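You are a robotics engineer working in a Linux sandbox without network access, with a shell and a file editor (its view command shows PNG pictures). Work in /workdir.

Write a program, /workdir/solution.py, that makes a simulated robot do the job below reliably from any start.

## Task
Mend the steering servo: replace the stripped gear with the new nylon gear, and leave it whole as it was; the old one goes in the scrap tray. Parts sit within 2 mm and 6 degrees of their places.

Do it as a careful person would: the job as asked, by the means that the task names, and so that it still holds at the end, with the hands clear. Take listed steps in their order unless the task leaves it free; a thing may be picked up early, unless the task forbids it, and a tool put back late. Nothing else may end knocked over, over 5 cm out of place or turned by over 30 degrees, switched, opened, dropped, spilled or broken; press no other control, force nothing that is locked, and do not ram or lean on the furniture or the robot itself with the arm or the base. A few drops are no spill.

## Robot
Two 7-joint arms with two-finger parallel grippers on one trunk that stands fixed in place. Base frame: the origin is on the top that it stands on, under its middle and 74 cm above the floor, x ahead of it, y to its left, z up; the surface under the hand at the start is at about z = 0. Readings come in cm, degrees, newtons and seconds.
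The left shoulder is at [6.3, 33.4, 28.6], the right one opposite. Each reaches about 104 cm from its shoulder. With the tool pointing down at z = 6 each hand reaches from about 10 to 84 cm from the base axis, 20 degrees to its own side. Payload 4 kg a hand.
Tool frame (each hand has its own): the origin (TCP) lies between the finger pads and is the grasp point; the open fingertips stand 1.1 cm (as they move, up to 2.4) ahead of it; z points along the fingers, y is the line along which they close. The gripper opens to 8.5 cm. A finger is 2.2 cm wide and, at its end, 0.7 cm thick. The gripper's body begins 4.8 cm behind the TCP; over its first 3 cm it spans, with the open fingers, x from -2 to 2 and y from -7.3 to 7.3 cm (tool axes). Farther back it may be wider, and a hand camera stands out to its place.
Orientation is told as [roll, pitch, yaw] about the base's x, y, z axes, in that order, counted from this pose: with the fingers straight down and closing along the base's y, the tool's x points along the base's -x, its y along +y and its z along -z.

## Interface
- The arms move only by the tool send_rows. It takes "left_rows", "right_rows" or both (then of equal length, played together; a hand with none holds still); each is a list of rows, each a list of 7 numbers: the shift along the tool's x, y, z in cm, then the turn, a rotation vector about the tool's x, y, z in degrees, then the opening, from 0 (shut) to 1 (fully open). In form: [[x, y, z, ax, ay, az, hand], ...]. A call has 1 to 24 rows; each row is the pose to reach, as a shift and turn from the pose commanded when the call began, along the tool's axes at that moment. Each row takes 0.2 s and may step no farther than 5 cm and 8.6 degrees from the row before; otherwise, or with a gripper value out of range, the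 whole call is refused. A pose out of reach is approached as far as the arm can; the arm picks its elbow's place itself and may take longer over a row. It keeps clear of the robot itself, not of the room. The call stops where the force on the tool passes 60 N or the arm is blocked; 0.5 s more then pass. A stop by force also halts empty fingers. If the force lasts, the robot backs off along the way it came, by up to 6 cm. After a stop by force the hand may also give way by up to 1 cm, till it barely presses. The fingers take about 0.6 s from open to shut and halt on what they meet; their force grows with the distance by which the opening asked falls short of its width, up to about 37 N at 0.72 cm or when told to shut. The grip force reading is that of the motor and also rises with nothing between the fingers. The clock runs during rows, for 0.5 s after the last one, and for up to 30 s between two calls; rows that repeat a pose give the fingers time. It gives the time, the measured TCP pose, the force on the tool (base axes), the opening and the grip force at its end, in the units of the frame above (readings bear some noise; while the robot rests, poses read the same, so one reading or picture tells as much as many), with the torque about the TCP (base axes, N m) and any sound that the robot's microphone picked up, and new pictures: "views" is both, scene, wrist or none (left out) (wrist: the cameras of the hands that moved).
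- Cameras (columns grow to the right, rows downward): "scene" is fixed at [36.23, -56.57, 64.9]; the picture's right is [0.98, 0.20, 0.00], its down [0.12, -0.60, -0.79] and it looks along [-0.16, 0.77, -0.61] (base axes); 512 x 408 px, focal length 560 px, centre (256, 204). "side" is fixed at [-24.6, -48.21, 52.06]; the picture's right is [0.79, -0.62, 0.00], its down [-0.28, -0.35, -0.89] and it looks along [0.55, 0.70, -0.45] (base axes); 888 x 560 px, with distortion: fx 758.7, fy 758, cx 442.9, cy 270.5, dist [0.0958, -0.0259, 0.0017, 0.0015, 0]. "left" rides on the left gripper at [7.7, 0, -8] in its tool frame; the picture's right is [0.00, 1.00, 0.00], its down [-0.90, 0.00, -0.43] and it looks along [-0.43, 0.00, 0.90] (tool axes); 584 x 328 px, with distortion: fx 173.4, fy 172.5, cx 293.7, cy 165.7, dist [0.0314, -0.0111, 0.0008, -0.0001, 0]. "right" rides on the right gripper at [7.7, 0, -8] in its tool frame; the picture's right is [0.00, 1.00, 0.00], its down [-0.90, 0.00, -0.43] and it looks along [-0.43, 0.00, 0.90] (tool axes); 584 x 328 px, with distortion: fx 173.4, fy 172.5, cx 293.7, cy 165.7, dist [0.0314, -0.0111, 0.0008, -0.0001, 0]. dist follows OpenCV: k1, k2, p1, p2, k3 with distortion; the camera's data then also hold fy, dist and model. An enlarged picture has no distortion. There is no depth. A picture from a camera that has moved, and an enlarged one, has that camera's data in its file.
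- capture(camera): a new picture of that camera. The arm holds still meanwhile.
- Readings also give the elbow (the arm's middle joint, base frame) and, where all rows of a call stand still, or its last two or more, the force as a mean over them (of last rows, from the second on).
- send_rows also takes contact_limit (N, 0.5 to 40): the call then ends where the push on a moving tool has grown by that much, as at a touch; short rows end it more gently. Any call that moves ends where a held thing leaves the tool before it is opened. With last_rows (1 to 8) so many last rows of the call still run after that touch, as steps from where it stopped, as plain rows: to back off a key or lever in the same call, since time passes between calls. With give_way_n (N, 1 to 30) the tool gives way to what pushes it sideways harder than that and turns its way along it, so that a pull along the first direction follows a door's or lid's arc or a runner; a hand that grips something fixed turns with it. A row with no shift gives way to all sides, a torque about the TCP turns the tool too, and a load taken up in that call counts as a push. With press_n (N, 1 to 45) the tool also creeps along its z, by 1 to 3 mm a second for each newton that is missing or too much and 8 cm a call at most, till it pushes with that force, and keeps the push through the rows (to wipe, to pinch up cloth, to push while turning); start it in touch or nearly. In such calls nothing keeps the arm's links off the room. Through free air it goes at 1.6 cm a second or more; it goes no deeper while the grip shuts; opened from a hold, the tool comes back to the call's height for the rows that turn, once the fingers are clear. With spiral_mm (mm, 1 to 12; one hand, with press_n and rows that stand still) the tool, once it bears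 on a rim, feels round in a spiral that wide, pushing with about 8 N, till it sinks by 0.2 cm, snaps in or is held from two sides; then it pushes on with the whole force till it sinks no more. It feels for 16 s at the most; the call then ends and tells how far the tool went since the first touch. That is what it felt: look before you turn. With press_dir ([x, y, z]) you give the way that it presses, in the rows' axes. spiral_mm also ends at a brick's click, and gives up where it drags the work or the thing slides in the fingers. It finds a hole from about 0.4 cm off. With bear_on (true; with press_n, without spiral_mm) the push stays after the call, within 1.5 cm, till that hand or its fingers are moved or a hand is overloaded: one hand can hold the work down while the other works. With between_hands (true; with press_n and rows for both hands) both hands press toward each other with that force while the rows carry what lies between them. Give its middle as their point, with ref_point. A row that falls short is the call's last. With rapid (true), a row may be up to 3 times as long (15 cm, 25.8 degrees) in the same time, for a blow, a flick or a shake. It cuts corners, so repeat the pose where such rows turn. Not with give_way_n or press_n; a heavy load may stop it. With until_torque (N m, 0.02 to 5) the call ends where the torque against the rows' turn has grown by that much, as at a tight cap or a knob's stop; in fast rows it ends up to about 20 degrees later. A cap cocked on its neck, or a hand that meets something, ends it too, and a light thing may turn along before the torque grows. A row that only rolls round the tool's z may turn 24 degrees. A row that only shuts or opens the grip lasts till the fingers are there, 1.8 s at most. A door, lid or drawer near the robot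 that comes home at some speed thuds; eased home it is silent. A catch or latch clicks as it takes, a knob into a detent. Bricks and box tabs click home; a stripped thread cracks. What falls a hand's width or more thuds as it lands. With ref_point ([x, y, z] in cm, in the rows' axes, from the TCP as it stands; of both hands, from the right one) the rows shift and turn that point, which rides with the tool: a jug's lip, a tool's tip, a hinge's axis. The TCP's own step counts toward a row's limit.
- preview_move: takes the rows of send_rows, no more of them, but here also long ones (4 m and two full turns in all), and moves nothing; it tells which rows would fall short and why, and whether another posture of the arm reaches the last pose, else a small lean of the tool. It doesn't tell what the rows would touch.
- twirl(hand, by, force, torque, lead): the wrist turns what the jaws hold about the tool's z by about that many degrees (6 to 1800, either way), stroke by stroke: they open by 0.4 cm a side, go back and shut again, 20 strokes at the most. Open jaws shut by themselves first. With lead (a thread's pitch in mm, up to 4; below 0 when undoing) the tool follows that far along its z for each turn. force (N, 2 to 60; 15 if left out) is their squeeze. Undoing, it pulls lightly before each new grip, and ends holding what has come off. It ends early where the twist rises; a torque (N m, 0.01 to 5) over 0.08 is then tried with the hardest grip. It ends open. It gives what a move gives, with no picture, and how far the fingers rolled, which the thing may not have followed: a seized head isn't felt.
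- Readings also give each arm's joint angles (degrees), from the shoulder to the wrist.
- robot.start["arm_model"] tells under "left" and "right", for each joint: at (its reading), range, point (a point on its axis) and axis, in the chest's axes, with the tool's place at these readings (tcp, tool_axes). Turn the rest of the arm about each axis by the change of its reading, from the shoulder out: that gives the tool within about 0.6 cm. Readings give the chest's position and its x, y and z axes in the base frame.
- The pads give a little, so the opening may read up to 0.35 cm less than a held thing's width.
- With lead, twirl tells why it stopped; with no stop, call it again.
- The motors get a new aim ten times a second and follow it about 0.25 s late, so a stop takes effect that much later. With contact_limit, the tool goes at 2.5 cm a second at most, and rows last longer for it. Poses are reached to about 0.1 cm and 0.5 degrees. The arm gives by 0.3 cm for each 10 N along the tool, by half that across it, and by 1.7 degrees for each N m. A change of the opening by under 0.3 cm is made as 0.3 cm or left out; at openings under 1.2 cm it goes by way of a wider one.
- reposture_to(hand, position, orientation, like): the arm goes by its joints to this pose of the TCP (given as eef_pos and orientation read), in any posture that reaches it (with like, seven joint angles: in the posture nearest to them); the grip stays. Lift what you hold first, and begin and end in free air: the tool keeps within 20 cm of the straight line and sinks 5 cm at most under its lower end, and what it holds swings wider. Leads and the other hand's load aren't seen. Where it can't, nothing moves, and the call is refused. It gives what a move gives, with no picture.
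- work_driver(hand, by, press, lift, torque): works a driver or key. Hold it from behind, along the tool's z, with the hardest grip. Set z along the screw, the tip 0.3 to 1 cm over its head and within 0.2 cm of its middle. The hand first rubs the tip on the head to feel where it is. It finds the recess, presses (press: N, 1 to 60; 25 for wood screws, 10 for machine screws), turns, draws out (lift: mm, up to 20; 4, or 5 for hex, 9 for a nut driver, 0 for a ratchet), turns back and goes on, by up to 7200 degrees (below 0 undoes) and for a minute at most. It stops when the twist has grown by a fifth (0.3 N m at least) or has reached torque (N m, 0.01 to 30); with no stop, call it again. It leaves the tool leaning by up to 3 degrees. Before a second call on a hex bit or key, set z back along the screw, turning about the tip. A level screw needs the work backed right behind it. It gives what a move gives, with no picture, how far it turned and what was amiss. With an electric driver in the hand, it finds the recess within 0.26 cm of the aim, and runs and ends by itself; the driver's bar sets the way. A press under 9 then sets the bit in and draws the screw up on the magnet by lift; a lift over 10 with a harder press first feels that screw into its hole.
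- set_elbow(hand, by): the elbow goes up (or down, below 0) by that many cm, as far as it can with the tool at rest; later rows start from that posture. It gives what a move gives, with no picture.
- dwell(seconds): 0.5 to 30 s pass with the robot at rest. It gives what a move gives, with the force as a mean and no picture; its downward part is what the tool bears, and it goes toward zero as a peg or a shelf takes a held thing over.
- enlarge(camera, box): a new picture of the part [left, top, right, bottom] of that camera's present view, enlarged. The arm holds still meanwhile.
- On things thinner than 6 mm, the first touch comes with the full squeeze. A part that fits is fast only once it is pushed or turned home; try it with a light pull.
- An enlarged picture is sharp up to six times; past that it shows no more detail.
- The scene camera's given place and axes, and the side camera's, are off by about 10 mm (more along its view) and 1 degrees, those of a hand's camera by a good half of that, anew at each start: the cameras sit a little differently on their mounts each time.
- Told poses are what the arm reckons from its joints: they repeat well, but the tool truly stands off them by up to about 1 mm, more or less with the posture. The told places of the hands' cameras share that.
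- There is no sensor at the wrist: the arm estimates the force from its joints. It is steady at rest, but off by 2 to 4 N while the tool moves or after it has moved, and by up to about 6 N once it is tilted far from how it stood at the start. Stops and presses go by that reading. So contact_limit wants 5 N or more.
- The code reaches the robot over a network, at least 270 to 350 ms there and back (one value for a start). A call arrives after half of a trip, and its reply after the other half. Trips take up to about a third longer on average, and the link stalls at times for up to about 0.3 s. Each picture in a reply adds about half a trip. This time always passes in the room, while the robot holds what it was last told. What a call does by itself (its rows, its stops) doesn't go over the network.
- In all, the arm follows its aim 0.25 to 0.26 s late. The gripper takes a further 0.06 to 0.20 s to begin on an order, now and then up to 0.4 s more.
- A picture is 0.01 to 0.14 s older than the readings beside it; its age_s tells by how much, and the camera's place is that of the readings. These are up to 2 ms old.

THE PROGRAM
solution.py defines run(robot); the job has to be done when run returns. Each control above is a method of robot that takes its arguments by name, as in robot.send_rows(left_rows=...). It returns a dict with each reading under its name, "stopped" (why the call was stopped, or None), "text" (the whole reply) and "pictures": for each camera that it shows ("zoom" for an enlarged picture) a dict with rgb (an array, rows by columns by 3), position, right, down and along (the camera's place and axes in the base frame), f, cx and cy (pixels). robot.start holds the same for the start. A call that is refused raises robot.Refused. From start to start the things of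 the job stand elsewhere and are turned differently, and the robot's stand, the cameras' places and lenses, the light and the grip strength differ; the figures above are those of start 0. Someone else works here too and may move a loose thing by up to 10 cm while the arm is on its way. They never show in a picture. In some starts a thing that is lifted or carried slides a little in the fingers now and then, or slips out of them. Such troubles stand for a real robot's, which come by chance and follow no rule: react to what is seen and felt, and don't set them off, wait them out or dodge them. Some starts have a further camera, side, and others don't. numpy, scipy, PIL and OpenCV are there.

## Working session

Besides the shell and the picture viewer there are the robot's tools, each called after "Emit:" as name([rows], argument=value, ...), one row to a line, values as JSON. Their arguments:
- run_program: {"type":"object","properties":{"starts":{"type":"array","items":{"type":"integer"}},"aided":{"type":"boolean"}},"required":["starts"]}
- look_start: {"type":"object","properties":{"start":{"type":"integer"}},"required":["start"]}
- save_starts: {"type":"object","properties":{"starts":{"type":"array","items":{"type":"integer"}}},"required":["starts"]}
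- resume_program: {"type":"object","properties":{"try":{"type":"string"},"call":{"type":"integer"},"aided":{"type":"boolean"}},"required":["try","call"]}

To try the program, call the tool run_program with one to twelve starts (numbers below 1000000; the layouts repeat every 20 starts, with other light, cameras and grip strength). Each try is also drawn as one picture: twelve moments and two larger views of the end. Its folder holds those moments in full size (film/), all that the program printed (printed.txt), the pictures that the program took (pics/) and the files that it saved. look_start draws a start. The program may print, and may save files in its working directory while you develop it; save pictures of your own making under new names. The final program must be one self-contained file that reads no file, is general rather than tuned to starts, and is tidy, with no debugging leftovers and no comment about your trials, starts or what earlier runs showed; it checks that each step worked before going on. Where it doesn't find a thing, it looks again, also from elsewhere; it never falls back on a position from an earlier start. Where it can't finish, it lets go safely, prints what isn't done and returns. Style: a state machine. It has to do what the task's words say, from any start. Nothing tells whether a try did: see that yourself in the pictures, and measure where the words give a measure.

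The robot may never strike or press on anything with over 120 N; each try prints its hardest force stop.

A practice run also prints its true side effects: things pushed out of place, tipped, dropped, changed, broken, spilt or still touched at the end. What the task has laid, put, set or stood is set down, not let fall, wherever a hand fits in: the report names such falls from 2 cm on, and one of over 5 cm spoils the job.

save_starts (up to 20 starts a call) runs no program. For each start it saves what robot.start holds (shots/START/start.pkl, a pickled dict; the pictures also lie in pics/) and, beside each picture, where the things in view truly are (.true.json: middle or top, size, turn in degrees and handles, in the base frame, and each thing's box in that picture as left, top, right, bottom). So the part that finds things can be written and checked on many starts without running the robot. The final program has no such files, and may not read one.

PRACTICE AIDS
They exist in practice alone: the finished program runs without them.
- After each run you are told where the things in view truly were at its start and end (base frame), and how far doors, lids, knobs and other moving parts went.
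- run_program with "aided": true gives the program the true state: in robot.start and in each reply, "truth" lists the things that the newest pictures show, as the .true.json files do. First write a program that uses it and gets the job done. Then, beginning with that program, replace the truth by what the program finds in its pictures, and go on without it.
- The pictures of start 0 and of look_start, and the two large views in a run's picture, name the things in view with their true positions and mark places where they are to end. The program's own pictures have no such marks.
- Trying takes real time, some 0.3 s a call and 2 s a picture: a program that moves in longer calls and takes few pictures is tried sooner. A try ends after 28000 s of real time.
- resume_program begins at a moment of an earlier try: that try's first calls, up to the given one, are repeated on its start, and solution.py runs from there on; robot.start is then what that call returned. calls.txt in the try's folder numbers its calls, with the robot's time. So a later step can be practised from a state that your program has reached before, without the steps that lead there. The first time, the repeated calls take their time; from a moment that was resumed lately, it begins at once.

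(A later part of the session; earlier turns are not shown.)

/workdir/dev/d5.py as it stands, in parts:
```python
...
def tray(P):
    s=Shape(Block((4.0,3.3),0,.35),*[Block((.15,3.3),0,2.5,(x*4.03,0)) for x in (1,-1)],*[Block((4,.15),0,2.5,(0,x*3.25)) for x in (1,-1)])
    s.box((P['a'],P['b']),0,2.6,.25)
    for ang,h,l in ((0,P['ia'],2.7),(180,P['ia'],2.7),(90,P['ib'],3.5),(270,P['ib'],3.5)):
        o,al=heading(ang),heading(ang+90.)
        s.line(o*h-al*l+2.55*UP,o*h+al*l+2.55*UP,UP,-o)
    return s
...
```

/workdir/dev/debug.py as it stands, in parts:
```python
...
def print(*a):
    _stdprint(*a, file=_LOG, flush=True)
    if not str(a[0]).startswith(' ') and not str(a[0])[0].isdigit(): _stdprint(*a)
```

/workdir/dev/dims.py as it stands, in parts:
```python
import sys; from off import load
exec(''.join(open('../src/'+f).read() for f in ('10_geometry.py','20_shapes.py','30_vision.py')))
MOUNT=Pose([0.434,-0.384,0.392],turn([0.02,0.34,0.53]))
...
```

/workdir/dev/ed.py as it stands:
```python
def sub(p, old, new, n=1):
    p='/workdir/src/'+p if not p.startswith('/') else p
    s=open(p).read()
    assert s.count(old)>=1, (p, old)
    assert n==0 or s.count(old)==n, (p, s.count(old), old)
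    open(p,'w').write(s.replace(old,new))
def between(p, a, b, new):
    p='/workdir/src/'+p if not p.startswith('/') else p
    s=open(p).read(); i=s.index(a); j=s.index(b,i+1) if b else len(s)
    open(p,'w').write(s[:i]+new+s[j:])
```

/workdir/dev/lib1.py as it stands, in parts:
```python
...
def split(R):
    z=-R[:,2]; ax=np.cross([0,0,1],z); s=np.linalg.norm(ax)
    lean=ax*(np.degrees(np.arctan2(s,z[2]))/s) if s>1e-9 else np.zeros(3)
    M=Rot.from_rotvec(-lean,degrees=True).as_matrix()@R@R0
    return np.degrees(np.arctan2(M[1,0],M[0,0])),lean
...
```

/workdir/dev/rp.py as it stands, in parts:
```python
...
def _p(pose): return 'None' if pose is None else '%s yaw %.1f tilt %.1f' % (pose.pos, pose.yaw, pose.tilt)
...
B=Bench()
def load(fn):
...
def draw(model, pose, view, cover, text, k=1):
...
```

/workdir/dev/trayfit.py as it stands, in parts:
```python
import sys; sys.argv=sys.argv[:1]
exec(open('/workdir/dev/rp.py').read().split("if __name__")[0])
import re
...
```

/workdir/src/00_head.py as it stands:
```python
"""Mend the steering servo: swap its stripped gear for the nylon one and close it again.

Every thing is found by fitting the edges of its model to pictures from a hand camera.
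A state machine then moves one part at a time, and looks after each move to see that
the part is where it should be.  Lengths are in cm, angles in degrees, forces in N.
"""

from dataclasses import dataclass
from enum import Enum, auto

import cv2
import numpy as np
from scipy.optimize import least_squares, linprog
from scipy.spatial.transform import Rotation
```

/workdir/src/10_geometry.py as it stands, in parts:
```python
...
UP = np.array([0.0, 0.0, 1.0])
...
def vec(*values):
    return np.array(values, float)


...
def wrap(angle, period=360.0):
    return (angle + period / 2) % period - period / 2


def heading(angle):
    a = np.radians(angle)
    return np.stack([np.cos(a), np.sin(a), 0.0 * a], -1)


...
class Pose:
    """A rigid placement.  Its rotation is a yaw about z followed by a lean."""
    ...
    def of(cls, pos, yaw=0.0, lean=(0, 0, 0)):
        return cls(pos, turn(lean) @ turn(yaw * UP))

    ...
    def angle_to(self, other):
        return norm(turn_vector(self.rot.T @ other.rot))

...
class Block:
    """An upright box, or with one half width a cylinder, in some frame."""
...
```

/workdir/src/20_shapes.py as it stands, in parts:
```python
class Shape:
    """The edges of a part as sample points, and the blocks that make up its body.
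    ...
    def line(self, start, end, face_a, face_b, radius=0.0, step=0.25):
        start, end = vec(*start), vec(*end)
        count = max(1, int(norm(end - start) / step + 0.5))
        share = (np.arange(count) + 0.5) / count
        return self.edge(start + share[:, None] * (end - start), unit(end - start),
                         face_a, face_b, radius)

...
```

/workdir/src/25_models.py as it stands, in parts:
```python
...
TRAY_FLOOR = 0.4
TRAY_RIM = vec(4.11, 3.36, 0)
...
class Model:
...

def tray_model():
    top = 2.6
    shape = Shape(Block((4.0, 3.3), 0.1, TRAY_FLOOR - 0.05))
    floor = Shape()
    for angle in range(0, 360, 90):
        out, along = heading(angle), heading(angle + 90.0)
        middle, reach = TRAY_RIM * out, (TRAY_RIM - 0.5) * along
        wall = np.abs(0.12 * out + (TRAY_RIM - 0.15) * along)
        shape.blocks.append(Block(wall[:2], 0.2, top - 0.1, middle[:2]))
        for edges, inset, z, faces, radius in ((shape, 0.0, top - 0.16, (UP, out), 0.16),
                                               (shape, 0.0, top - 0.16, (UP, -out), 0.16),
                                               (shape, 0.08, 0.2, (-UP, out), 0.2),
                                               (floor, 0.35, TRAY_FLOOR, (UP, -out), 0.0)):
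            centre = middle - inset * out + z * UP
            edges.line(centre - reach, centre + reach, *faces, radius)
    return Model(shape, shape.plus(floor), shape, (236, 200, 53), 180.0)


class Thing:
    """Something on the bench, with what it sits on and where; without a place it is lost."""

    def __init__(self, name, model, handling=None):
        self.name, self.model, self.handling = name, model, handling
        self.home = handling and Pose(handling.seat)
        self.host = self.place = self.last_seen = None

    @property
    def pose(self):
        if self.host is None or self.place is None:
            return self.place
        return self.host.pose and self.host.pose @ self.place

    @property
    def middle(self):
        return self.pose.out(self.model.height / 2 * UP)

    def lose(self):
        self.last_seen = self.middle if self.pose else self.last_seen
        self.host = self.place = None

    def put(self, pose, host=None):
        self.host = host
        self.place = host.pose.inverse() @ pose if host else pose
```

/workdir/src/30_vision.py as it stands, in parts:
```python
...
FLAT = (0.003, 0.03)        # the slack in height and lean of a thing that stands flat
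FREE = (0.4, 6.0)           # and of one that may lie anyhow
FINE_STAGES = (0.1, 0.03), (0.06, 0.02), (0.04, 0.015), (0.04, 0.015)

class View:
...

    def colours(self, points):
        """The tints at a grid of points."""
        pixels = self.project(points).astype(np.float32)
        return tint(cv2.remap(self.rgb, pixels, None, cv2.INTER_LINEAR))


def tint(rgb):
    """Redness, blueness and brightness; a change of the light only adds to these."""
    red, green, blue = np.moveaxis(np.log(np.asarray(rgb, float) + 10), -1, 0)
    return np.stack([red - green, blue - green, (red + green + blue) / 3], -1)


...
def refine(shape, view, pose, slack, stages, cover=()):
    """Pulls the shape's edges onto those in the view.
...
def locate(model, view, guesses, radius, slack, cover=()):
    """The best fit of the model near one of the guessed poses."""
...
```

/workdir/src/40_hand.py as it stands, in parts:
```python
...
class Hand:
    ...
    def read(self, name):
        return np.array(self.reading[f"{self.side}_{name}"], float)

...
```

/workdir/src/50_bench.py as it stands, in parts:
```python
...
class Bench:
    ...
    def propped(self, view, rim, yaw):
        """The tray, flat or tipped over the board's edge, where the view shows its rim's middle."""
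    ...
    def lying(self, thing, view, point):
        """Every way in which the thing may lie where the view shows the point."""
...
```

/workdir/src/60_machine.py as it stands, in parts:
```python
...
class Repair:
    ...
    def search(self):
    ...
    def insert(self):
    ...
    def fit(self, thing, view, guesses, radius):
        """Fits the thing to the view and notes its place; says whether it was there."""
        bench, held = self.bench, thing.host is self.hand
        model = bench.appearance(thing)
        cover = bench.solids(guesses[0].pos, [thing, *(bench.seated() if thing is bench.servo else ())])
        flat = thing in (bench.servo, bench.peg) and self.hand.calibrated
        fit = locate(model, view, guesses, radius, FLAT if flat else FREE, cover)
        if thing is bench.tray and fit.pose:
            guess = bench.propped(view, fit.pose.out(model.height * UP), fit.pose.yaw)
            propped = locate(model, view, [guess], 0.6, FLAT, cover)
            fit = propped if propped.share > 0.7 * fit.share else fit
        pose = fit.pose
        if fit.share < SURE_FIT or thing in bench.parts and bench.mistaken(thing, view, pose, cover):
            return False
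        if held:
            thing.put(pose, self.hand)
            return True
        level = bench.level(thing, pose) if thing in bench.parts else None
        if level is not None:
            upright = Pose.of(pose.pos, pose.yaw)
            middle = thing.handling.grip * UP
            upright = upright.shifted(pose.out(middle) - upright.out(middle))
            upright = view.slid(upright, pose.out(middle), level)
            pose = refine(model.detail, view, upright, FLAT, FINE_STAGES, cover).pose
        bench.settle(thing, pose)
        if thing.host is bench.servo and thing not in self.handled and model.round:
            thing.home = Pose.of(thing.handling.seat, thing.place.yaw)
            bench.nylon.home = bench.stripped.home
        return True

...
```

View /tmp/m.png

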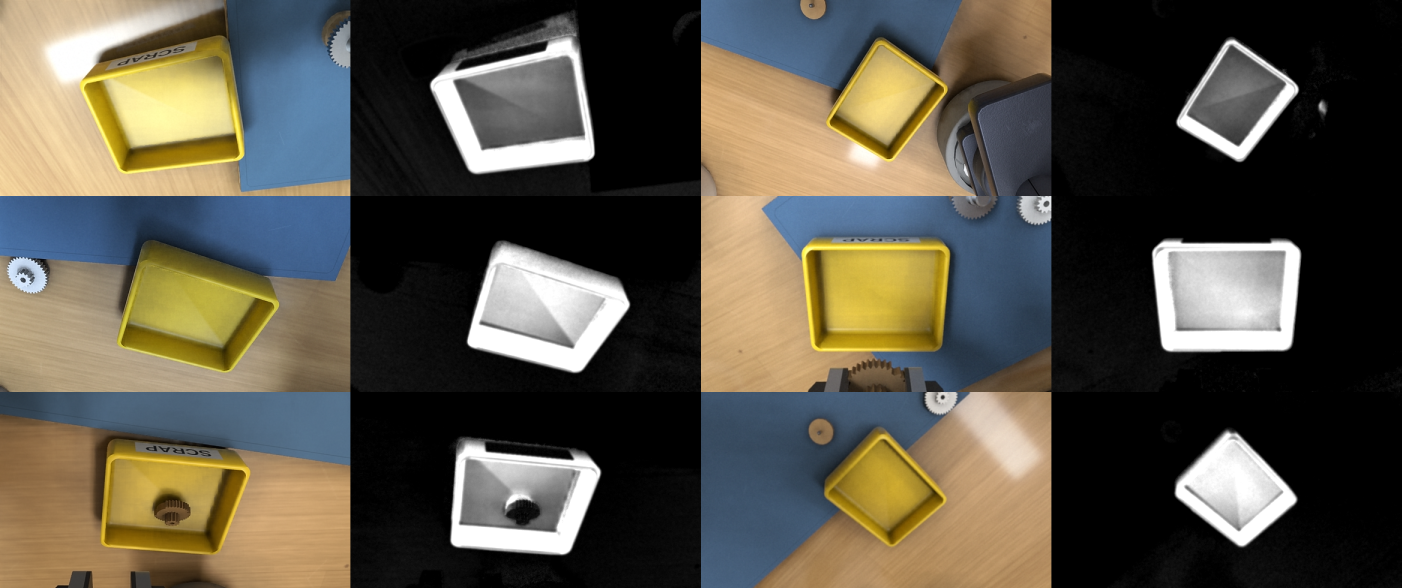

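```bash
cd /workdir && cat > /tmp/e.py <<'E'
import sys; sys.path.insert(0,'/workdir/dev')
from ed import *
between('25_models.py','def tray_model():','class Thing:','''def tray_model():
    top = 2.6
    shape = Shape(Block((4.0, 3.3), 0.1, TRAY_FLOOR - 0.05))
    for angle in range(0, 360, 90):
        out, along = heading(angle), heading(angle + 90.0)
        middle, reach = TRAY_RIM * out, (TRAY_RIM - 0.5) * along
        wall = np.abs(0.12 * out + (TRAY_RIM - 0.15) * along)
        shape.blocks.append(Block(wall[:2], 0.2, top - 0.1, middle[:2]))
        for inset, z, face, radius in ((0.0, top - 0.16, UP, 0.16), (0.08, 0.2, -UP, 0.2)):
            centre = middle - inset * out + z * UP
            shape.line(centre - reach, centre + reach, face, out, radius)
    return Model(shape, shape, shape, (236, 200, 53), 180.0)


''')
sub('30_vision.py','''    def colours(self, points):
''','''    def yellow_outline(self):
        """The view with nothing in it but the filled outline of its largest yellow patch."""
        tints = tint(cv2.GaussianBlur(self.rgb, (0, 0), 1.0))
        yellow = tints[..., 1] + 1.5 * np.maximum(tints[..., 0], 0) < -0.45
        patches, _ = cv2.findContours(np.uint8(yellow), cv2.RETR_EXTERNAL, cv2.CHAIN_APPROX_SIMPLE)
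        view = copy(self)
        view.rgb, view.gradient_cache = np.full_like(self.rgb, 100), {}
        for hull in sorted(map(cv2.convexHull, patches), key=cv2.contourArea)[-1:]:
            cv2.fillConvexPoly(view.rgb, hull, (200, 200, 200))
        return view

    def colours(self, points):
''')
sub('00_head.py','from dataclasses import','from copy import copy\nfrom dataclasses import')
E
python /tmp/e.py
cat > dev/traytest.py <<'E'
import sys,re; A=sys.argv[1:]; sys.argv=sys.argv[:1]
exec(open('/workdir/dev/rp.py').read().split("if __name__")[0])
def truth(fn,name):
    s=int(re.search(r'start(\d+)',fn).group(1))%20
    for f in glob.glob(f'/workdir/shots/{s}/pics/*.true.json'):
        for x in json.load(open(f))['things']:
            if x['name']==name: return x
S=[]
for fn,name,n,share,held in json.load(open('/workdir/dev/index.json')):
    if name!='scrap tray' or n<10: continue
    if not any(k in fn for k in A): continue
    d=load(fn); x=truth(fn,'repair board'); B.board=Pose.of((*x['centre'][:2],0),x['yaw']); t=time.time(); v=d['view'].yellow_outline(); m=d['model']; c=d['cover']
    pt=d['guesses'][0].out(2.6*UP)
    f=locate(m,v,B.lying(B.tray,v,pt),2.5,FREE,c)
    rim=f.pose.out(2.6*UP)
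    f2=locate(m,v,[B.propped(v,rim,f.pose.yaw)],0.6,(0.1,1.0),c)
    S.append((f.share,f2.share)); tr=truth(fn,'scrap tray')
    if 'L007' in fn or f2.share<0.7: print(fn[-21:-4],'%.2f'%(f.share),_p(f.pose),'| %.2f'%(f2.share),_p(f2.pose),'%.1fs'%(time.time()-t), '|',*((f2.pose.out(1.3*UP)-tr['centre'],'%.1f'%wrap(f2.pose.yaw-tr['yaw'],180),tr['tilt']) if 'L007' in fn else ()))
print(len(S),np.percentile(S,[0,10,50,90,100],axis=0).T)
E
python dev/traytest.py 023_ 021_ 017_ 013_
```

```text
Traceback (most recent call last):
  File "/workdir/dev/traytest.py", line 18, in <module>
    if 'L007' in fn or f2.share<0.7: print(fn[-21:-4],'%.2f'%(f.share),_p(f.pose),'| %.2f'%(f2.share),_p(f2.pose),'%.1fs'%(time.time()-t), '|',*((f2.pose.out(1.3*UP)-tr['centre'],'%.1f'%wrap(f2.pose.yaw-tr['yaw'],180),tr['tilt']) if 'L007' in fn else ()))
                                                                                                                                                                      ~~^^^^^^^^^^
KeyError: 'centre'
```

```bash
cd /workdir && python - <<'E'
import json,glob
for f in glob.glob('/workdir/shots/13/pics/*scene*.true.json'):
    for x in json.load(open(f))['things']:
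        if 'scrap' in x['name']: print(x)
E
```

```text
{'name': 'scrap tray', 'top': [17.1, -15.9, 1.2], 'size': [7.6, 6.0], 'yaw': -116.0}
{'name': 'scrap tray', 'centre': [17.0, -15.9, 2.1], 'size': [8.5, 7.0, 2.6], 'yaw': -116.0, 'tilt': 9, 'foot_top_z': [0.0, 4.3], 'box': [271, 287, 335, 354]}
```

```bash
cd /workdir && sed -i "s/if x\['name'\]==name: return x/if x['name']==name and 'centre' in x: return x/" dev/traytest.py && python dev/traytest.py 023_ 021_ 017_ 013_
```

```text
Traceback (most recent call last):
  File "/workdir/dev/traytest.py", line 18, in <module>
    if 'L007' in fn or f2.share<0.7: print(fn[-21:-4],'%.2f'%(f.share),_p(f.pose),'| %.2f'%(f2.share),_p(f2.pose),'%.1fs'%(time.time()-t), '|',*((f2.pose.out(1.3*UP)-tr['centre'],'%.1f'%wrap(f2.pose.yaw-tr['yaw'],180),tr['tilt']) if 'L007' in fn else ()))
                                                                                                                                                                      ~~^^^^^^^^^^
TypeError: 'NoneType' object is not subscriptable
```

```bash
cd /workdir && sed -i "s/if x\['name'\]==name and 'centre' in x: return x/if x['name']==name and 'centre' in x: return x\n    return dict(centre=(99,99,99),yaw=0,tilt=-1)/; s/tr\['tilt'\]/tr.get('tilt')/" dev/traytest.py && python dev/traytest.py 023_ 021_ 017_ 013_
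```

```text
s/013_start0/L007 0.79 [14.39 -2.84  0.7 ] yaw 164.4 tilt 13.7 | 0.71 [14.24 -2.9   0.8 ] yaw 165.2 tilt 8.1 0.6s | [ -84.94 -101.91  -96.91] -14.8 -1
s/013_start1/L007 0.91 [7.08 8.12 0.87] yaw 125.3 tilt 3.4 | 0.70 [7.07 8.14 1.  ] yaw 125.1 tilt 0.6 0.5s | [-0.03 -0.04 -0.1 ] 0.1 0
/013_start13/L007 0.78 [ 17.07 -16.04   0.95] yaw 64.1 tilt 15.5 | 0.66 [ 16.92 -15.88   0.91] yaw 63.6 tilt 9.0 0.5s | [-0.28 -0.03  0.09] -0.4 9
/013_start17/L007 0.77 [17.57 -9.42  0.72] yaw -1.4 tilt 15.6 | 0.69 [17.65 -9.42  0.8 ] yaw -1.2 tilt 11.1 0.5s | [ -81.6  -108.4   -96.92] -1.2 -1
s/013_start4/L007 0.71 [ 24.24 -15.18   1.24] yaw 88.0 tilt 0.8 | 0.71 [ 24.22 -15.16   1.2 ] yaw 87.9 tilt 0.4 0.5s | [ 0.13 -0.15  0.1 ] -0.1 0
s/013_start8/L007 0.69 [32.97  6.54  0.98] yaw 8.5 tilt 4.9 | 0.66 [33.17  6.36  1.16] yaw 8.6 tilt 0.1 0.5s | [ 0.17 -0.14  0.06] 0.6 0
017_start100/L007 0.77 [14.55 -2.89  0.83] yaw 163.8 tilt 14.5 | 0.71 [14.37 -2.92  0.84] yaw 164.5 tilt 7.9 0.5s | [ -84.81 -101.93  -96.87] -15.5 -1
017_start101/L007 0.91 [7.09 8.05 0.81] yaw 125.0 tilt 2.1 | 0.90 [7.09 8.05 0.91] yaw 124.7 tilt 0.5 0.4s | [-0.01 -0.14 -0.19] -0.3 0
017_start103/L007 0.77 [35.38  6.93  1.17] yaw 29.7 tilt 4.8 | 0.49 [35.37  6.86  1.11] yaw 30.3 tilt 0.0 0.5s | [0.07 0.06 0.01] 0.3 0
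017_start104/L007 0.76 [ 23.85 -14.95   0.94] yaw 88.3 tilt 6.0 | 0.71 [ 24.06 -15.17   1.15] yaw 88.1 tilt 0.4 0.5s | [-0.03 -0.17  0.05] 0.1 0
017_start105/L007 0.69 [22.9  -4.32  1.32] yaw 114.7 tilt 0.5 | 0.69 [22.8  -4.14  1.25] yaw 114.7 tilt 0.6 0.5s | [-0.09 -0.03  0.15] 0.7 0
017_start106/L007 0.76 [14.24 -2.19  1.05] yaw 70.2 tilt 4.1 | 0.66 [14.22 -2.29  1.06] yaw 70.4 tilt 0.3 0.4s | [-0.17  0.1  -0.04] 0.4 0
017_start107/L007 0.68 [22.14  4.34  0.96] yaw 66.0 tilt 4.1 | 0.66 [22.09  4.21  1.12] yaw 66.0 tilt 0.1 0.5s | [-0.22 -0.09  0.02] -0.0 0
017_start109/L007 0.87 [13.46  1.5   0.47] yaw 113.7 tilt 8.4 | 0.84 [13.46  1.48  0.53] yaw 113.6 tilt 7.8 0.5s | [-0.21 -0.08 -0.18] -0.4 7
017_start109/L031 0.75 [14.11  2.55  0.61] yaw 88.7 tilt 14.0 | 0.65 [14.15  2.53  0.62] yaw 90.0 tilt 9.0 0.6s |
017_start110/L007 0.89 [35.89  0.05  1.02] yaw 145.2 tilt 4.8 | 0.68 [35.87 -0.1   1.14] yaw 145.9 tilt 0.3 0.5s | [0.07 0.01 0.04] -0.1 0
017_start111/L007 0.73 [26.98 -4.86  0.84] yaw 39.0 tilt 5.8 | 0.64 [27.16 -5.04  1.13] yaw 39.2 tilt 0.2 0.5s | [-0.05  0.07  0.03] 0.2 0
017_start113/L007 0.77 [ 17.13 -16.     0.77] yaw 63.4 tilt 14.2 | 0.66 [ 17.05 -15.88   0.92] yaw 63.0 tilt 9.4 0.5s | [-0.16 -0.03  0.11] -1.0 9
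017_start117/L007 0.79 [17.54 -9.28  0.69] yaw -2.5 tilt 15.8 | 0.70 [17.62 -9.29  0.79] yaw -2.2 tilt 11.2 0.5s | [ -81.63 -108.28  -96.93] -2.2 -1
021_start109/L007 0.88 [13.45  1.49  0.44] yaw 113.6 tilt 8.2 | 0.84 [13.46  1.47  0.51] yaw 113.5 tilt 7.7 0.5s | [-0.22 -0.09 -0.2 ] -0.5 7
021_start109/L031 0.73 [14.13  2.5   0.65] yaw 88.7 tilt 14.2 | 0.63 [14.13  2.5   0.58] yaw 90.7 tilt 9.3 0.6s |
021_start113/L007 0.78 [ 17.16 -16.     0.81] yaw 63.2 tilt 14.3 | 0.66 [ 17.07 -15.9    0.97] yaw 62.8 tilt 9.2 0.4s | [-0.13 -0.03  0.16] -1.2 9
021_start113/L031 0.65 [ 16.43 -16.8    0.69] yaw 85.1 tilt 12.0 | 0.64 [ 16.53 -16.82   0.75] yaw 85.4 tilt 9.4 0.5s |
021_start113/L070 0.75 [ 15.52 -17.74   0.39] yaw 99.1 tilt 11.7 | 0.61 [ 15.33 -17.77   0.13] yaw 97.4 tilt 0.6 0.5s |
021_start118/L007 0.87 [ 12.96 -12.65   0.47] yaw 19.1 tilt 7.9 | 0.86 [ 12.98 -12.67   0.53] yaw 18.9 tilt 8.5 0.5s | [-0.11  0.05 -0.19] -1.1 8
021_start118/L031 0.77 [ 12.08 -12.     0.55] yaw 5.2 tilt 5.2 | 0.66 [ 12.17 -11.85   0.65] yaw 5.2 tilt 8.4 0.5s |
023_start100/L007 0.77 [14.52 -2.87  0.77] yaw 163.8 tilt 14.2 | 0.71 [14.35 -2.92  0.82] yaw 164.6 tilt 8.0 0.5s | [ -84.83 -101.93  -96.89] -15.4 -1
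023_start101/L007 0.91 [7.1  8.05 0.83] yaw 125.0 tilt 2.6 | 0.89 [7.1  8.05 0.92] yaw 124.6 tilt 0.6 0.4s | [ 0.   -0.14 -0.18] -0.4 0
023_start101/L031 0.72 [7.07 8.   1.14] yaw 125.1 tilt 3.1 | 0.65 [7.11 7.96 1.12] yaw 125.3 tilt 0.5 0.5s |
023_start102/L007 0.87 [23.06 -3.31  1.16] yaw 18.3 tilt 3.5 | 0.64 [23.04 -3.2   1.15] yaw 18.4 tilt 0.5 0.5s | [0.05 0.2  0.05] 0.4 0
023_start102/L031 0.65 [23.11 -3.47  1.17] yaw 17.8 tilt 1.3 | 0.65 [23.13 -3.48  1.17] yaw 17.8 tilt 0.3 0.6s |
023_start102/L035 0.65 [23.12 -3.45  1.15] yaw 17.8 tilt 0.7 | 0.66 [23.12 -3.46  1.14] yaw 17.8 tilt 0.2 0.6s |
023_start105/L007 0.69 [22.7  -4.18  1.24] yaw 114.7 tilt 4.3 | 0.69 [22.81 -4.13  1.26] yaw 114.6 tilt 0.7 0.6s | [-0.07 -0.02  0.16] 0.6 0
023_start105/L031 0.71 [22.74 -4.21  1.1 ] yaw 114.7 tilt 2.8 | 0.66 [22.87 -4.23  1.12] yaw 114.6 tilt 0.2 0.6s |
023_start108/L007 0.70 [32.86  6.6   0.96] yaw 8.5 tilt 5.7 | 0.66 [33.08  6.43  1.16] yaw 8.4 tilt 0.2 0.6s | [ 0.08 -0.07  0.06] 0.4 0
023_start108/L031 0.66 [33.02  6.27  1.04] yaw 8.5 tilt 0.9 | 0.66 [33.03  6.27  1.03] yaw 8.5 tilt 0.3 0.6s |
023_start108/L035 0.66 [33.06  6.28  1.03] yaw 8.6 tilt 0.7 | 0.66 [33.06  6.28  1.04] yaw 8.5 tilt 0.3 0.6s |
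023_start108/L039 0.66 [33.04  6.26  1.03] yaw 8.6 tilt 0.6 | 0.66 [33.04  6.26  1.04] yaw 8.6 tilt 0.2 0.6s |
023_start109/L007 0.89 [13.41  1.5   0.41] yaw 113.6 tilt 7.9 | 0.82 [13.42  1.48  0.48] yaw 113.5 tilt 7.7 0.6s | [-0.25 -0.08 -0.23] -0.5 7
023_start109/L031 0.75 [14.04  2.54  0.51] yaw 88.5 tilt 13.7 | 0.59 [14.06  2.54  0.58] yaw 90.0 tilt 9.7 0.6s |
023_start109/L034 0.77 [14.02  2.58  0.46] yaw 88.4 tilt 12.6 | 0.65 [14.14  2.51  0.63] yaw 90.0 tilt 8.6 0.6s |
023_start109/L038 0.80 [13.98  2.63  0.48] yaw 87.6 tilt 13.1 | 0.55 [14.06  2.59  0.58] yaw 88.6 tilt 10.0 0.6s |
023_start109/L090 0.73 [13.29  2.91  0.43] yaw 82.6 tilt 10.6 | 0.49 [13.11  3.11 -0.08] yaw 83.2 tilt 0.3 0.7s |
023_start109/L092 0.61 [13.47  3.14  0.58] yaw 80.3 tilt 14.9 | 0.47 [13.13  3.11 -0.04] yaw 83.2 tilt 0.4 0.6s |
023_start109/L094 0.66 [13.54  3.04  0.62] yaw 83.0 tilt 9.4 | 0.43 [13.12  3.14 -0.02] yaw 83.4 tilt 0.2 0.6s |
023_start109/L098 0.73 [13.17  2.77  0.49] yaw 98.4 tilt 10.7 | 0.64 [13.23  2.73  0.57] yaw 99.3 tilt 7.3 0.6s |
023_start112/L007 0.85 [27.9  -3.36  1.28] yaw 89.0 tilt 4.5 | 0.66 [28.04 -3.34  1.08] yaw 88.8 tilt 0.1 0.5s | [ 0.04  0.06 -0.02] -0.2 0
023_start112/L030 0.69 [27.83 -3.43  0.96] yaw 89.9 tilt 4.5 | 0.64 [27.8  -3.33  1.11] yaw 89.0 tilt 0.3 0.5s |
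023_start112/L034 0.75 [27.85 -3.46  0.86] yaw 90.0 tilt 5.2 | 0.61 [27.98 -3.34  1.13] yaw 88.9 tilt 0.3 0.5s |
023_start112/L067 0.81 [27.81 -3.46  0.89] yaw 89.2 tilt 2.8 | 0.65 [27.94 -3.34  1.09] yaw 88.9 tilt 0.1 0.6s |
023_start113/L007 0.78 [ 17.1  -16.     0.75] yaw 63.4 tilt 14.9 | 0.66 [ 17.02 -15.87   0.92] yaw 62.9 tilt 9.3 0.5s | [-0.19 -0.01  0.11] -1.1 9
023_start113/L031 0.70 [ 15.9  -17.37   0.41] yaw 91.4 tilt 9.6 | 0.67 [ 15.94 -17.34   0.48] yaw 91.1 tilt 9.4 0.6s |
023_start113/L038 0.70 [ 15.98 -17.18   0.59] yaw 91.6 tilt 11.2 | 0.68 [ 15.99 -17.18   0.63] yaw 92.0 tilt 10.1 0.6s |
023_start113/L072 0.79 [ 15.66 -17.56   0.44] yaw 96.8 tilt 10.7 | 0.53 [ 15.43 -17.62   0.12] yaw 95.7 tilt 0.6 0.5s |
023_start114/L007 0.78 [ 24.65 -11.96   1.  ] yaw 127.5 tilt 7.4 | 0.68 [ 24.54 -11.92   1.16] yaw 127.9 tilt 0.5 0.6s | [ 0.14 -0.01  0.06] -0.1 0
023_start114/L031 0.73 [ 24.45 -12.01   1.08] yaw 128.0 tilt 3.2 | 0.68 [ 24.48 -12.06   1.09] yaw 128.2 tilt 0.8 0.6s |
023_start114/L035 0.72 [ 24.44 -11.97   1.11] yaw 127.8 tilt 4.0 | 0.62 [ 24.49 -12.04   1.11] yaw 128.2 tilt 0.6 0.6s |
023_start114/L066 0.69 [ 24.41 -12.02   1.  ] yaw 128.0 tilt 4.5 | 0.66 [ 24.65 -12.01   1.15] yaw 127.5 tilt 0.6 0.6s |
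023_start115/L007 0.74 [29.7  -5.75  1.02] yaw 26.9 tilt 6.3 | 0.65 [29.79 -5.93  1.14] yaw 26.6 tilt 0.1 0.5s | [-0.01 -0.03  0.04] -0.4 0
023_start115/L031 0.65 [29.81 -5.95  1.13] yaw 26.6 tilt 1.6 | 0.65 [29.79 -5.97  1.14] yaw 26.5 tilt 0.4 0.6s |
023_start115/L035 0.66 [29.73 -5.78  1.17] yaw 26.7 tilt 0.7 | 0.66 [29.81 -5.97  1.17] yaw 26.5 tilt 0.3 0.6s |
023_start116/L007 0.75 [32.42  3.2   1.15] yaw 101.1 tilt 6.1 | 0.70 [32.65  3.08  1.19] yaw 101.3 tilt 0.3 0.5s | [ 0.15 -0.02  0.09] 1.3 0
023_start116/L031 0.78 [32.57  3.1   0.96] yaw 102.0 tilt 5.0 | 0.66 [32.5   3.16  1.08] yaw 101.0 tilt 0.4 0.6s |
023_start116/L035 0.79 [32.59  3.12  0.99] yaw 101.8 tilt 4.8 | 0.66 [32.63  3.19  1.08] yaw 100.9 tilt 0.1 0.6s |
023_start116/L068 0.79 [32.61  3.12  0.96] yaw 101.7 tilt 5.9 | 0.66 [32.66  3.19  1.1 ] yaw 100.9 tilt 0.4 0.6s |
023_start118/L007 0.89 [ 13.02 -12.67   0.44] yaw 19.6 tilt 7.6 | 0.85 [ 13.05 -12.67   0.51] yaw 19.1 tilt 8.6 0.6s | [-0.04  0.05 -0.2 ] -0.9 8
023_start118/L031 0.78 [ 12.16 -12.04   0.56] yaw 6.2 tilt 5.4 | 0.66 [ 12.21 -11.89   0.66] yaw 5.9 tilt 7.7 0.6s |
023_start118/L069 0.75 [ 11.59 -11.18   0.59] yaw -3.9 tilt 8.4 | 0.53 [ 11.36 -11.32   0.58] yaw -4.1 tilt 9.1 0.6s |
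86 [[0.61 0.66 0.77 0.88 0.91]
 [0.43 0.61 0.66 0.84 0.9 ]]
```

```bash
cd /workdir && cat > /tmp/t.py <<'E'
import sys,re; sys.argv=sys.argv[:1]
exec(open('/workdir/dev/traytest.py').read().split("S=[]")[0])
D=[]
for fn,name,n,share,held in json.load(open('/workdir/dev/index.json')):
    if name!='scrap tray' or n<10 or '023_' not in fn: continue
    if int(re.search(r'start(\d+)',fn).group(1))%20 in (0,9,13,17,18): continue
    d=load(fn); x=truth(fn,'repair board'); B.board=Pose.of((*x['centre'][:2],0),x['yaw']); v=d['view'].yellow_outline(); m=d['model']; c=d['cover']
    f=locate(m,v,B.lying(B.tray,v,d['guesses'][0].out(2.6*UP)),2.5,FREE,c)
    D.append((v,B.propped(v,f.pose.out(2.6*UP),f.pose.yaw),c))
def model(gx,gy,inset,zf):
    top=2.6; shape=Shape(*B.tray.model.blocks); R=TRAY_RIM+vec(gx,gy,0)
    for angle in range(0, 360, 90):
        out, along = heading(angle), heading(angle + 90.0)
        middle, reach = R * out, (R - 0.5) * along
        for ins, z, face, radius in ((0.0, top - 0.16, UP, 0.16), (inset, zf, -UP, 0.2)):
            centre = middle - ins * out + z * UP
            shape.line(centre - reach, centre + reach, face, out, radius)
    return shape
for g in (-0.05,0,0.05):
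  for inset in (0.08,0.16,0.24,0.32):
    s=model(g,g,inset,0.2)
    F=[refine(s,v,p,FLAT,((0.5,0.15),(0.3,0.1),(0.15,0.08),*FINE_STAGES),c) for v,p,c in D]
    print(g,inset,np.percentile([f.share for f in F],[0,25,50,75]))
E
python /tmp/t.py
```

```text
-0.05 0.08 [0.52 0.6  0.61 0.62]
-0.05 0.16 [0.52 0.6  0.61 0.62]
-0.05 0.24 [0.52 0.6  0.61 0.62]
-0.05 0.32 [0.52 0.6  0.61 0.62]
0 0.08 [0.46 0.6  0.63 0.65]
0 0.16 [0.49 0.79 0.84 0.88]
0 0.24 [0.49 0.79 0.84 0.88]
0 0.32 [0.49 0.79 0.84 0.88]
0.05 0.08 [0.41 0.45 0.46 0.5 ]
0.05 0.16 [0.54 0.61 0.62 0.69]
0.05 0.24 [0.54 0.61 0.62 0.69]
0.05 0.32 [0.54 0.61 0.62 0.69]
```

```bash
cd /workdir && python - <<'E'
s=open('/tmp/t.py').read().split("for g in (-0.05")[0]+'''
for zf in (0.1,0.2,0.35,0.5,0.7,0.9,1.2):
    s=model(0,0,0.08,zf)
    F=[refine(s,v,p,FLAT,((0.5,0.15),(0.3,0.1),(0.15,0.08),*FINE_STAGES),c) for v,p,c in D]
    print(zf,np.percentile([f.share for f in F],[0,25,50,75]),np.mean([f.visible for f in F]))
s=model(0,0,0.08,0.2); M=Model(s,s,s,(0,0,0))
ims=[draw(M,refine(s,v,p,FLAT,((0.5,0.15),(0.3,0.1),(0.15,0.08),*FINE_STAGES),c).pose,v,c,'') for v,p,c in D[::6][:6]]
h=min(i.shape[0] for i in ims); w=min(i.shape[1] for i in ims); ims=[i[:h,100:w-100] for i in ims]
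cv2.imwrite('/tmp/m.png',np.vstack([np.hstack(ims[:3]),np.hstack(ims[-3:])])[...,::-1])
'''
open('/tmp/t2.py','w').write(s)
E
python /tmp/t2.py
```

```text
0.1 [0.46 0.6  0.63 0.65] 103.8125
0.2 [0.46 0.6  0.63 0.65] 103.84375
0.35 [0.46 0.61 0.65 0.66] 104.0625
0.5 [0.46 0.64 0.66 0.71] 104.125
0.7 [0.51 0.65 0.68 0.81] 104.1875
0.9 [0.54 0.68 0.75 0.84] 104.21875
1.2 [0.63 0.68 0.73 0.88] 104.375
```

View /tmp/m.png

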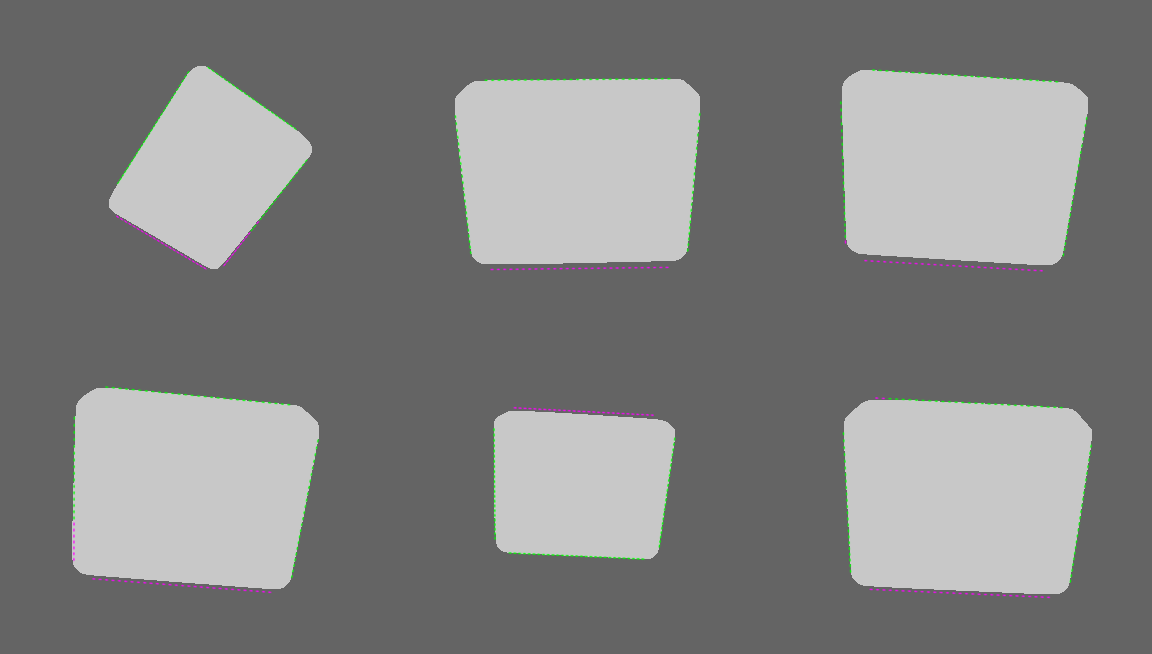

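```bash
cd /workdir && sed -i 's/shape = Shape(Block((4.0, 3.3), 0.1, TRAY_FLOOR - 0.05))/shape = Shape(Block((3.7, 2.95), 0.1, TRAY_FLOOR - 0.05))/; s/Block(wall\[:2\], 0.2, top - 0.1, middle\[:2\])/Block(wall[:2], 1.2, top - 0.1, middle[:2])/' src/25_models.py && python - <<'E'
s=open('/tmp/t.py').read().split("for g in (-0.05")[0]+'''
for g in (0,0.02):
  for ins in (0.12,0.18,0.24,0.3,0.36):
    s=model(g,g,ins,0.2)
    F=[refine(s,v,p,FLAT,((0.5,0.15),(0.3,0.1),(0.15,0.08),*FINE_STAGES),c) for v,p,c in D]
    print(g,ins,np.percentile([f.share for f in F],[0,25,50,75]),np.mean([f.visible for f in F]))
'''
open('/tmp/t2.py','w').write(s)
E
python /tmp/t2.py
```

```text
0 0.12 [0.5  0.63 0.65 0.7 ] 102.4375
0 0.18 [0.49 0.66 0.81 0.86] 98.4375
0 0.24 [0.49 0.68 0.8  0.88] 91.78125
0 0.3 [0.49 0.77 0.83 0.87] 77.4375
0 0.36 [0.49 0.79 0.84 0.88] 73.8125
0.02 0.12 [0.46 0.57 0.61 0.65] 103.0625
0.02 0.18 [0.46 0.63 0.66 0.7 ] 99.8125
0.02 0.24 [0.46 0.68 0.77 0.84] 93.53125
0.02 0.3 [0.46 0.67 0.75 0.84] 83.03125
0.02 0.36 [0.57 0.73 0.83 0.86] 73.0625
```

```bash
cd /workdir && cat > /tmp/e.py <<'E'
import sys; sys.path.insert(0,'/workdir/dev')
from ed import *
sub('25_models.py','(0.08, 0.2, -UP, 0.2)','(0.19, 0.2, -UP, 0.2)')
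sub('60_machine.py','''        fit = locate(model, view, guesses, radius, FLAT if flat else FREE, cover)
        if thing is bench.tray and fit.pose:
            guess = bench.propped(view, fit.pose.out(model.height * UP), fit.pose.yaw)
            propped = locate(model, view, [guess], 0.6, FLAT, cover)
            fit = propped if propped.share > 0.7 * fit.share else fit
''','''        view = view.yellow_outline() if thing is bench.tray else view
        fit = locate(model, view, guesses, radius, FLAT if flat else FREE, cover)
        if thing is bench.tray and fit.pose:
            guess = bench.propped(view, fit.pose.out(model.height * UP), fit.pose.yaw)
            propped = locate(model, view, [guess], 0.6, PROPPED, cover)
            close = propped.pose and propped.pose.angle_to(fit.pose) < 8
            fit = propped if close and propped.share > 0.7 * fit.share else fit
''')
sub('30_vision.py','''FREE = (0.4, 6.0)           # and of one that may lie anyhow
''','''PROPPED = (0.1, 1.0)        # of one that rests on an edge
FREE = (0.4, 6.0)           # and of one that may lie anyhow
''')
E
python /tmp/e.py; sed -i "s/if 'L007' in fn or f2.share<0.7:/if f2.share<0.62 or f2.pose.angle_to(f.pose)>5:/" dev/traytest.py; python dev/traytest.py 023_ 021_ 017_ 013_
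```

```text
021_start113/L070 0.78 [ 15.6  -17.58   0.65] yaw 99.0 tilt 11.6 | 0.61 [ 15.22 -17.69   0.02] yaw 98.0 tilt 0.1 0.5s |
023_start102/L031 0.67 [23.11 -3.25  1.08] yaw 18.1 tilt 7.3 | 0.65 [23.09 -3.37  1.17] yaw 17.9 tilt 0.3 0.6s |
023_start102/L035 0.73 [22.96 -3.32  0.99] yaw 16.9 tilt 6.4 | 0.66 [23.09 -3.36  1.15] yaw 17.8 tilt 0.2 0.6s |
023_start108/L039 0.77 [33.11  6.45  0.88] yaw 9.6 tilt 6.0 | 0.66 [33.01  6.51  1.03] yaw 8.5 tilt 0.1 0.6s |
023_start109/L090 0.89 [13.16  2.77  0.03] yaw 80.3 tilt 5.2 | 0.62 [13.07  2.79 -0.05] yaw 81.1 tilt 0.4 0.6s |
023_start109/L092 0.85 [13.16  2.82  0.05] yaw 80.2 tilt 5.7 | 0.54 [13.15  3.2   0.  ] yaw 81.3 tilt 0.4 0.6s |
023_start109/L094 0.67 [13.13  2.68  0.06] yaw 78.8 tilt 5.1 | 0.54 [13.02  2.64 -0.07] yaw 80.0 tilt 0.5 0.6s |
023_start109/L096 0.89 [12.99  2.52  0.19] yaw 96.2 tilt 2.6 | 0.76 [13.3   2.77  0.74] yaw 99.6 tilt 8.2 0.6s |
023_start113/L072 0.80 [ 15.72 -17.39   0.73] yaw 96.5 tilt 10.2 | 0.54 [ 15.41 -17.51   0.14] yaw 95.7 tilt 0.7 0.5s |
86 [[0.67 0.75 0.82 0.9  0.91]
 [0.54 0.66 0.77 0.89 0.91]]
```

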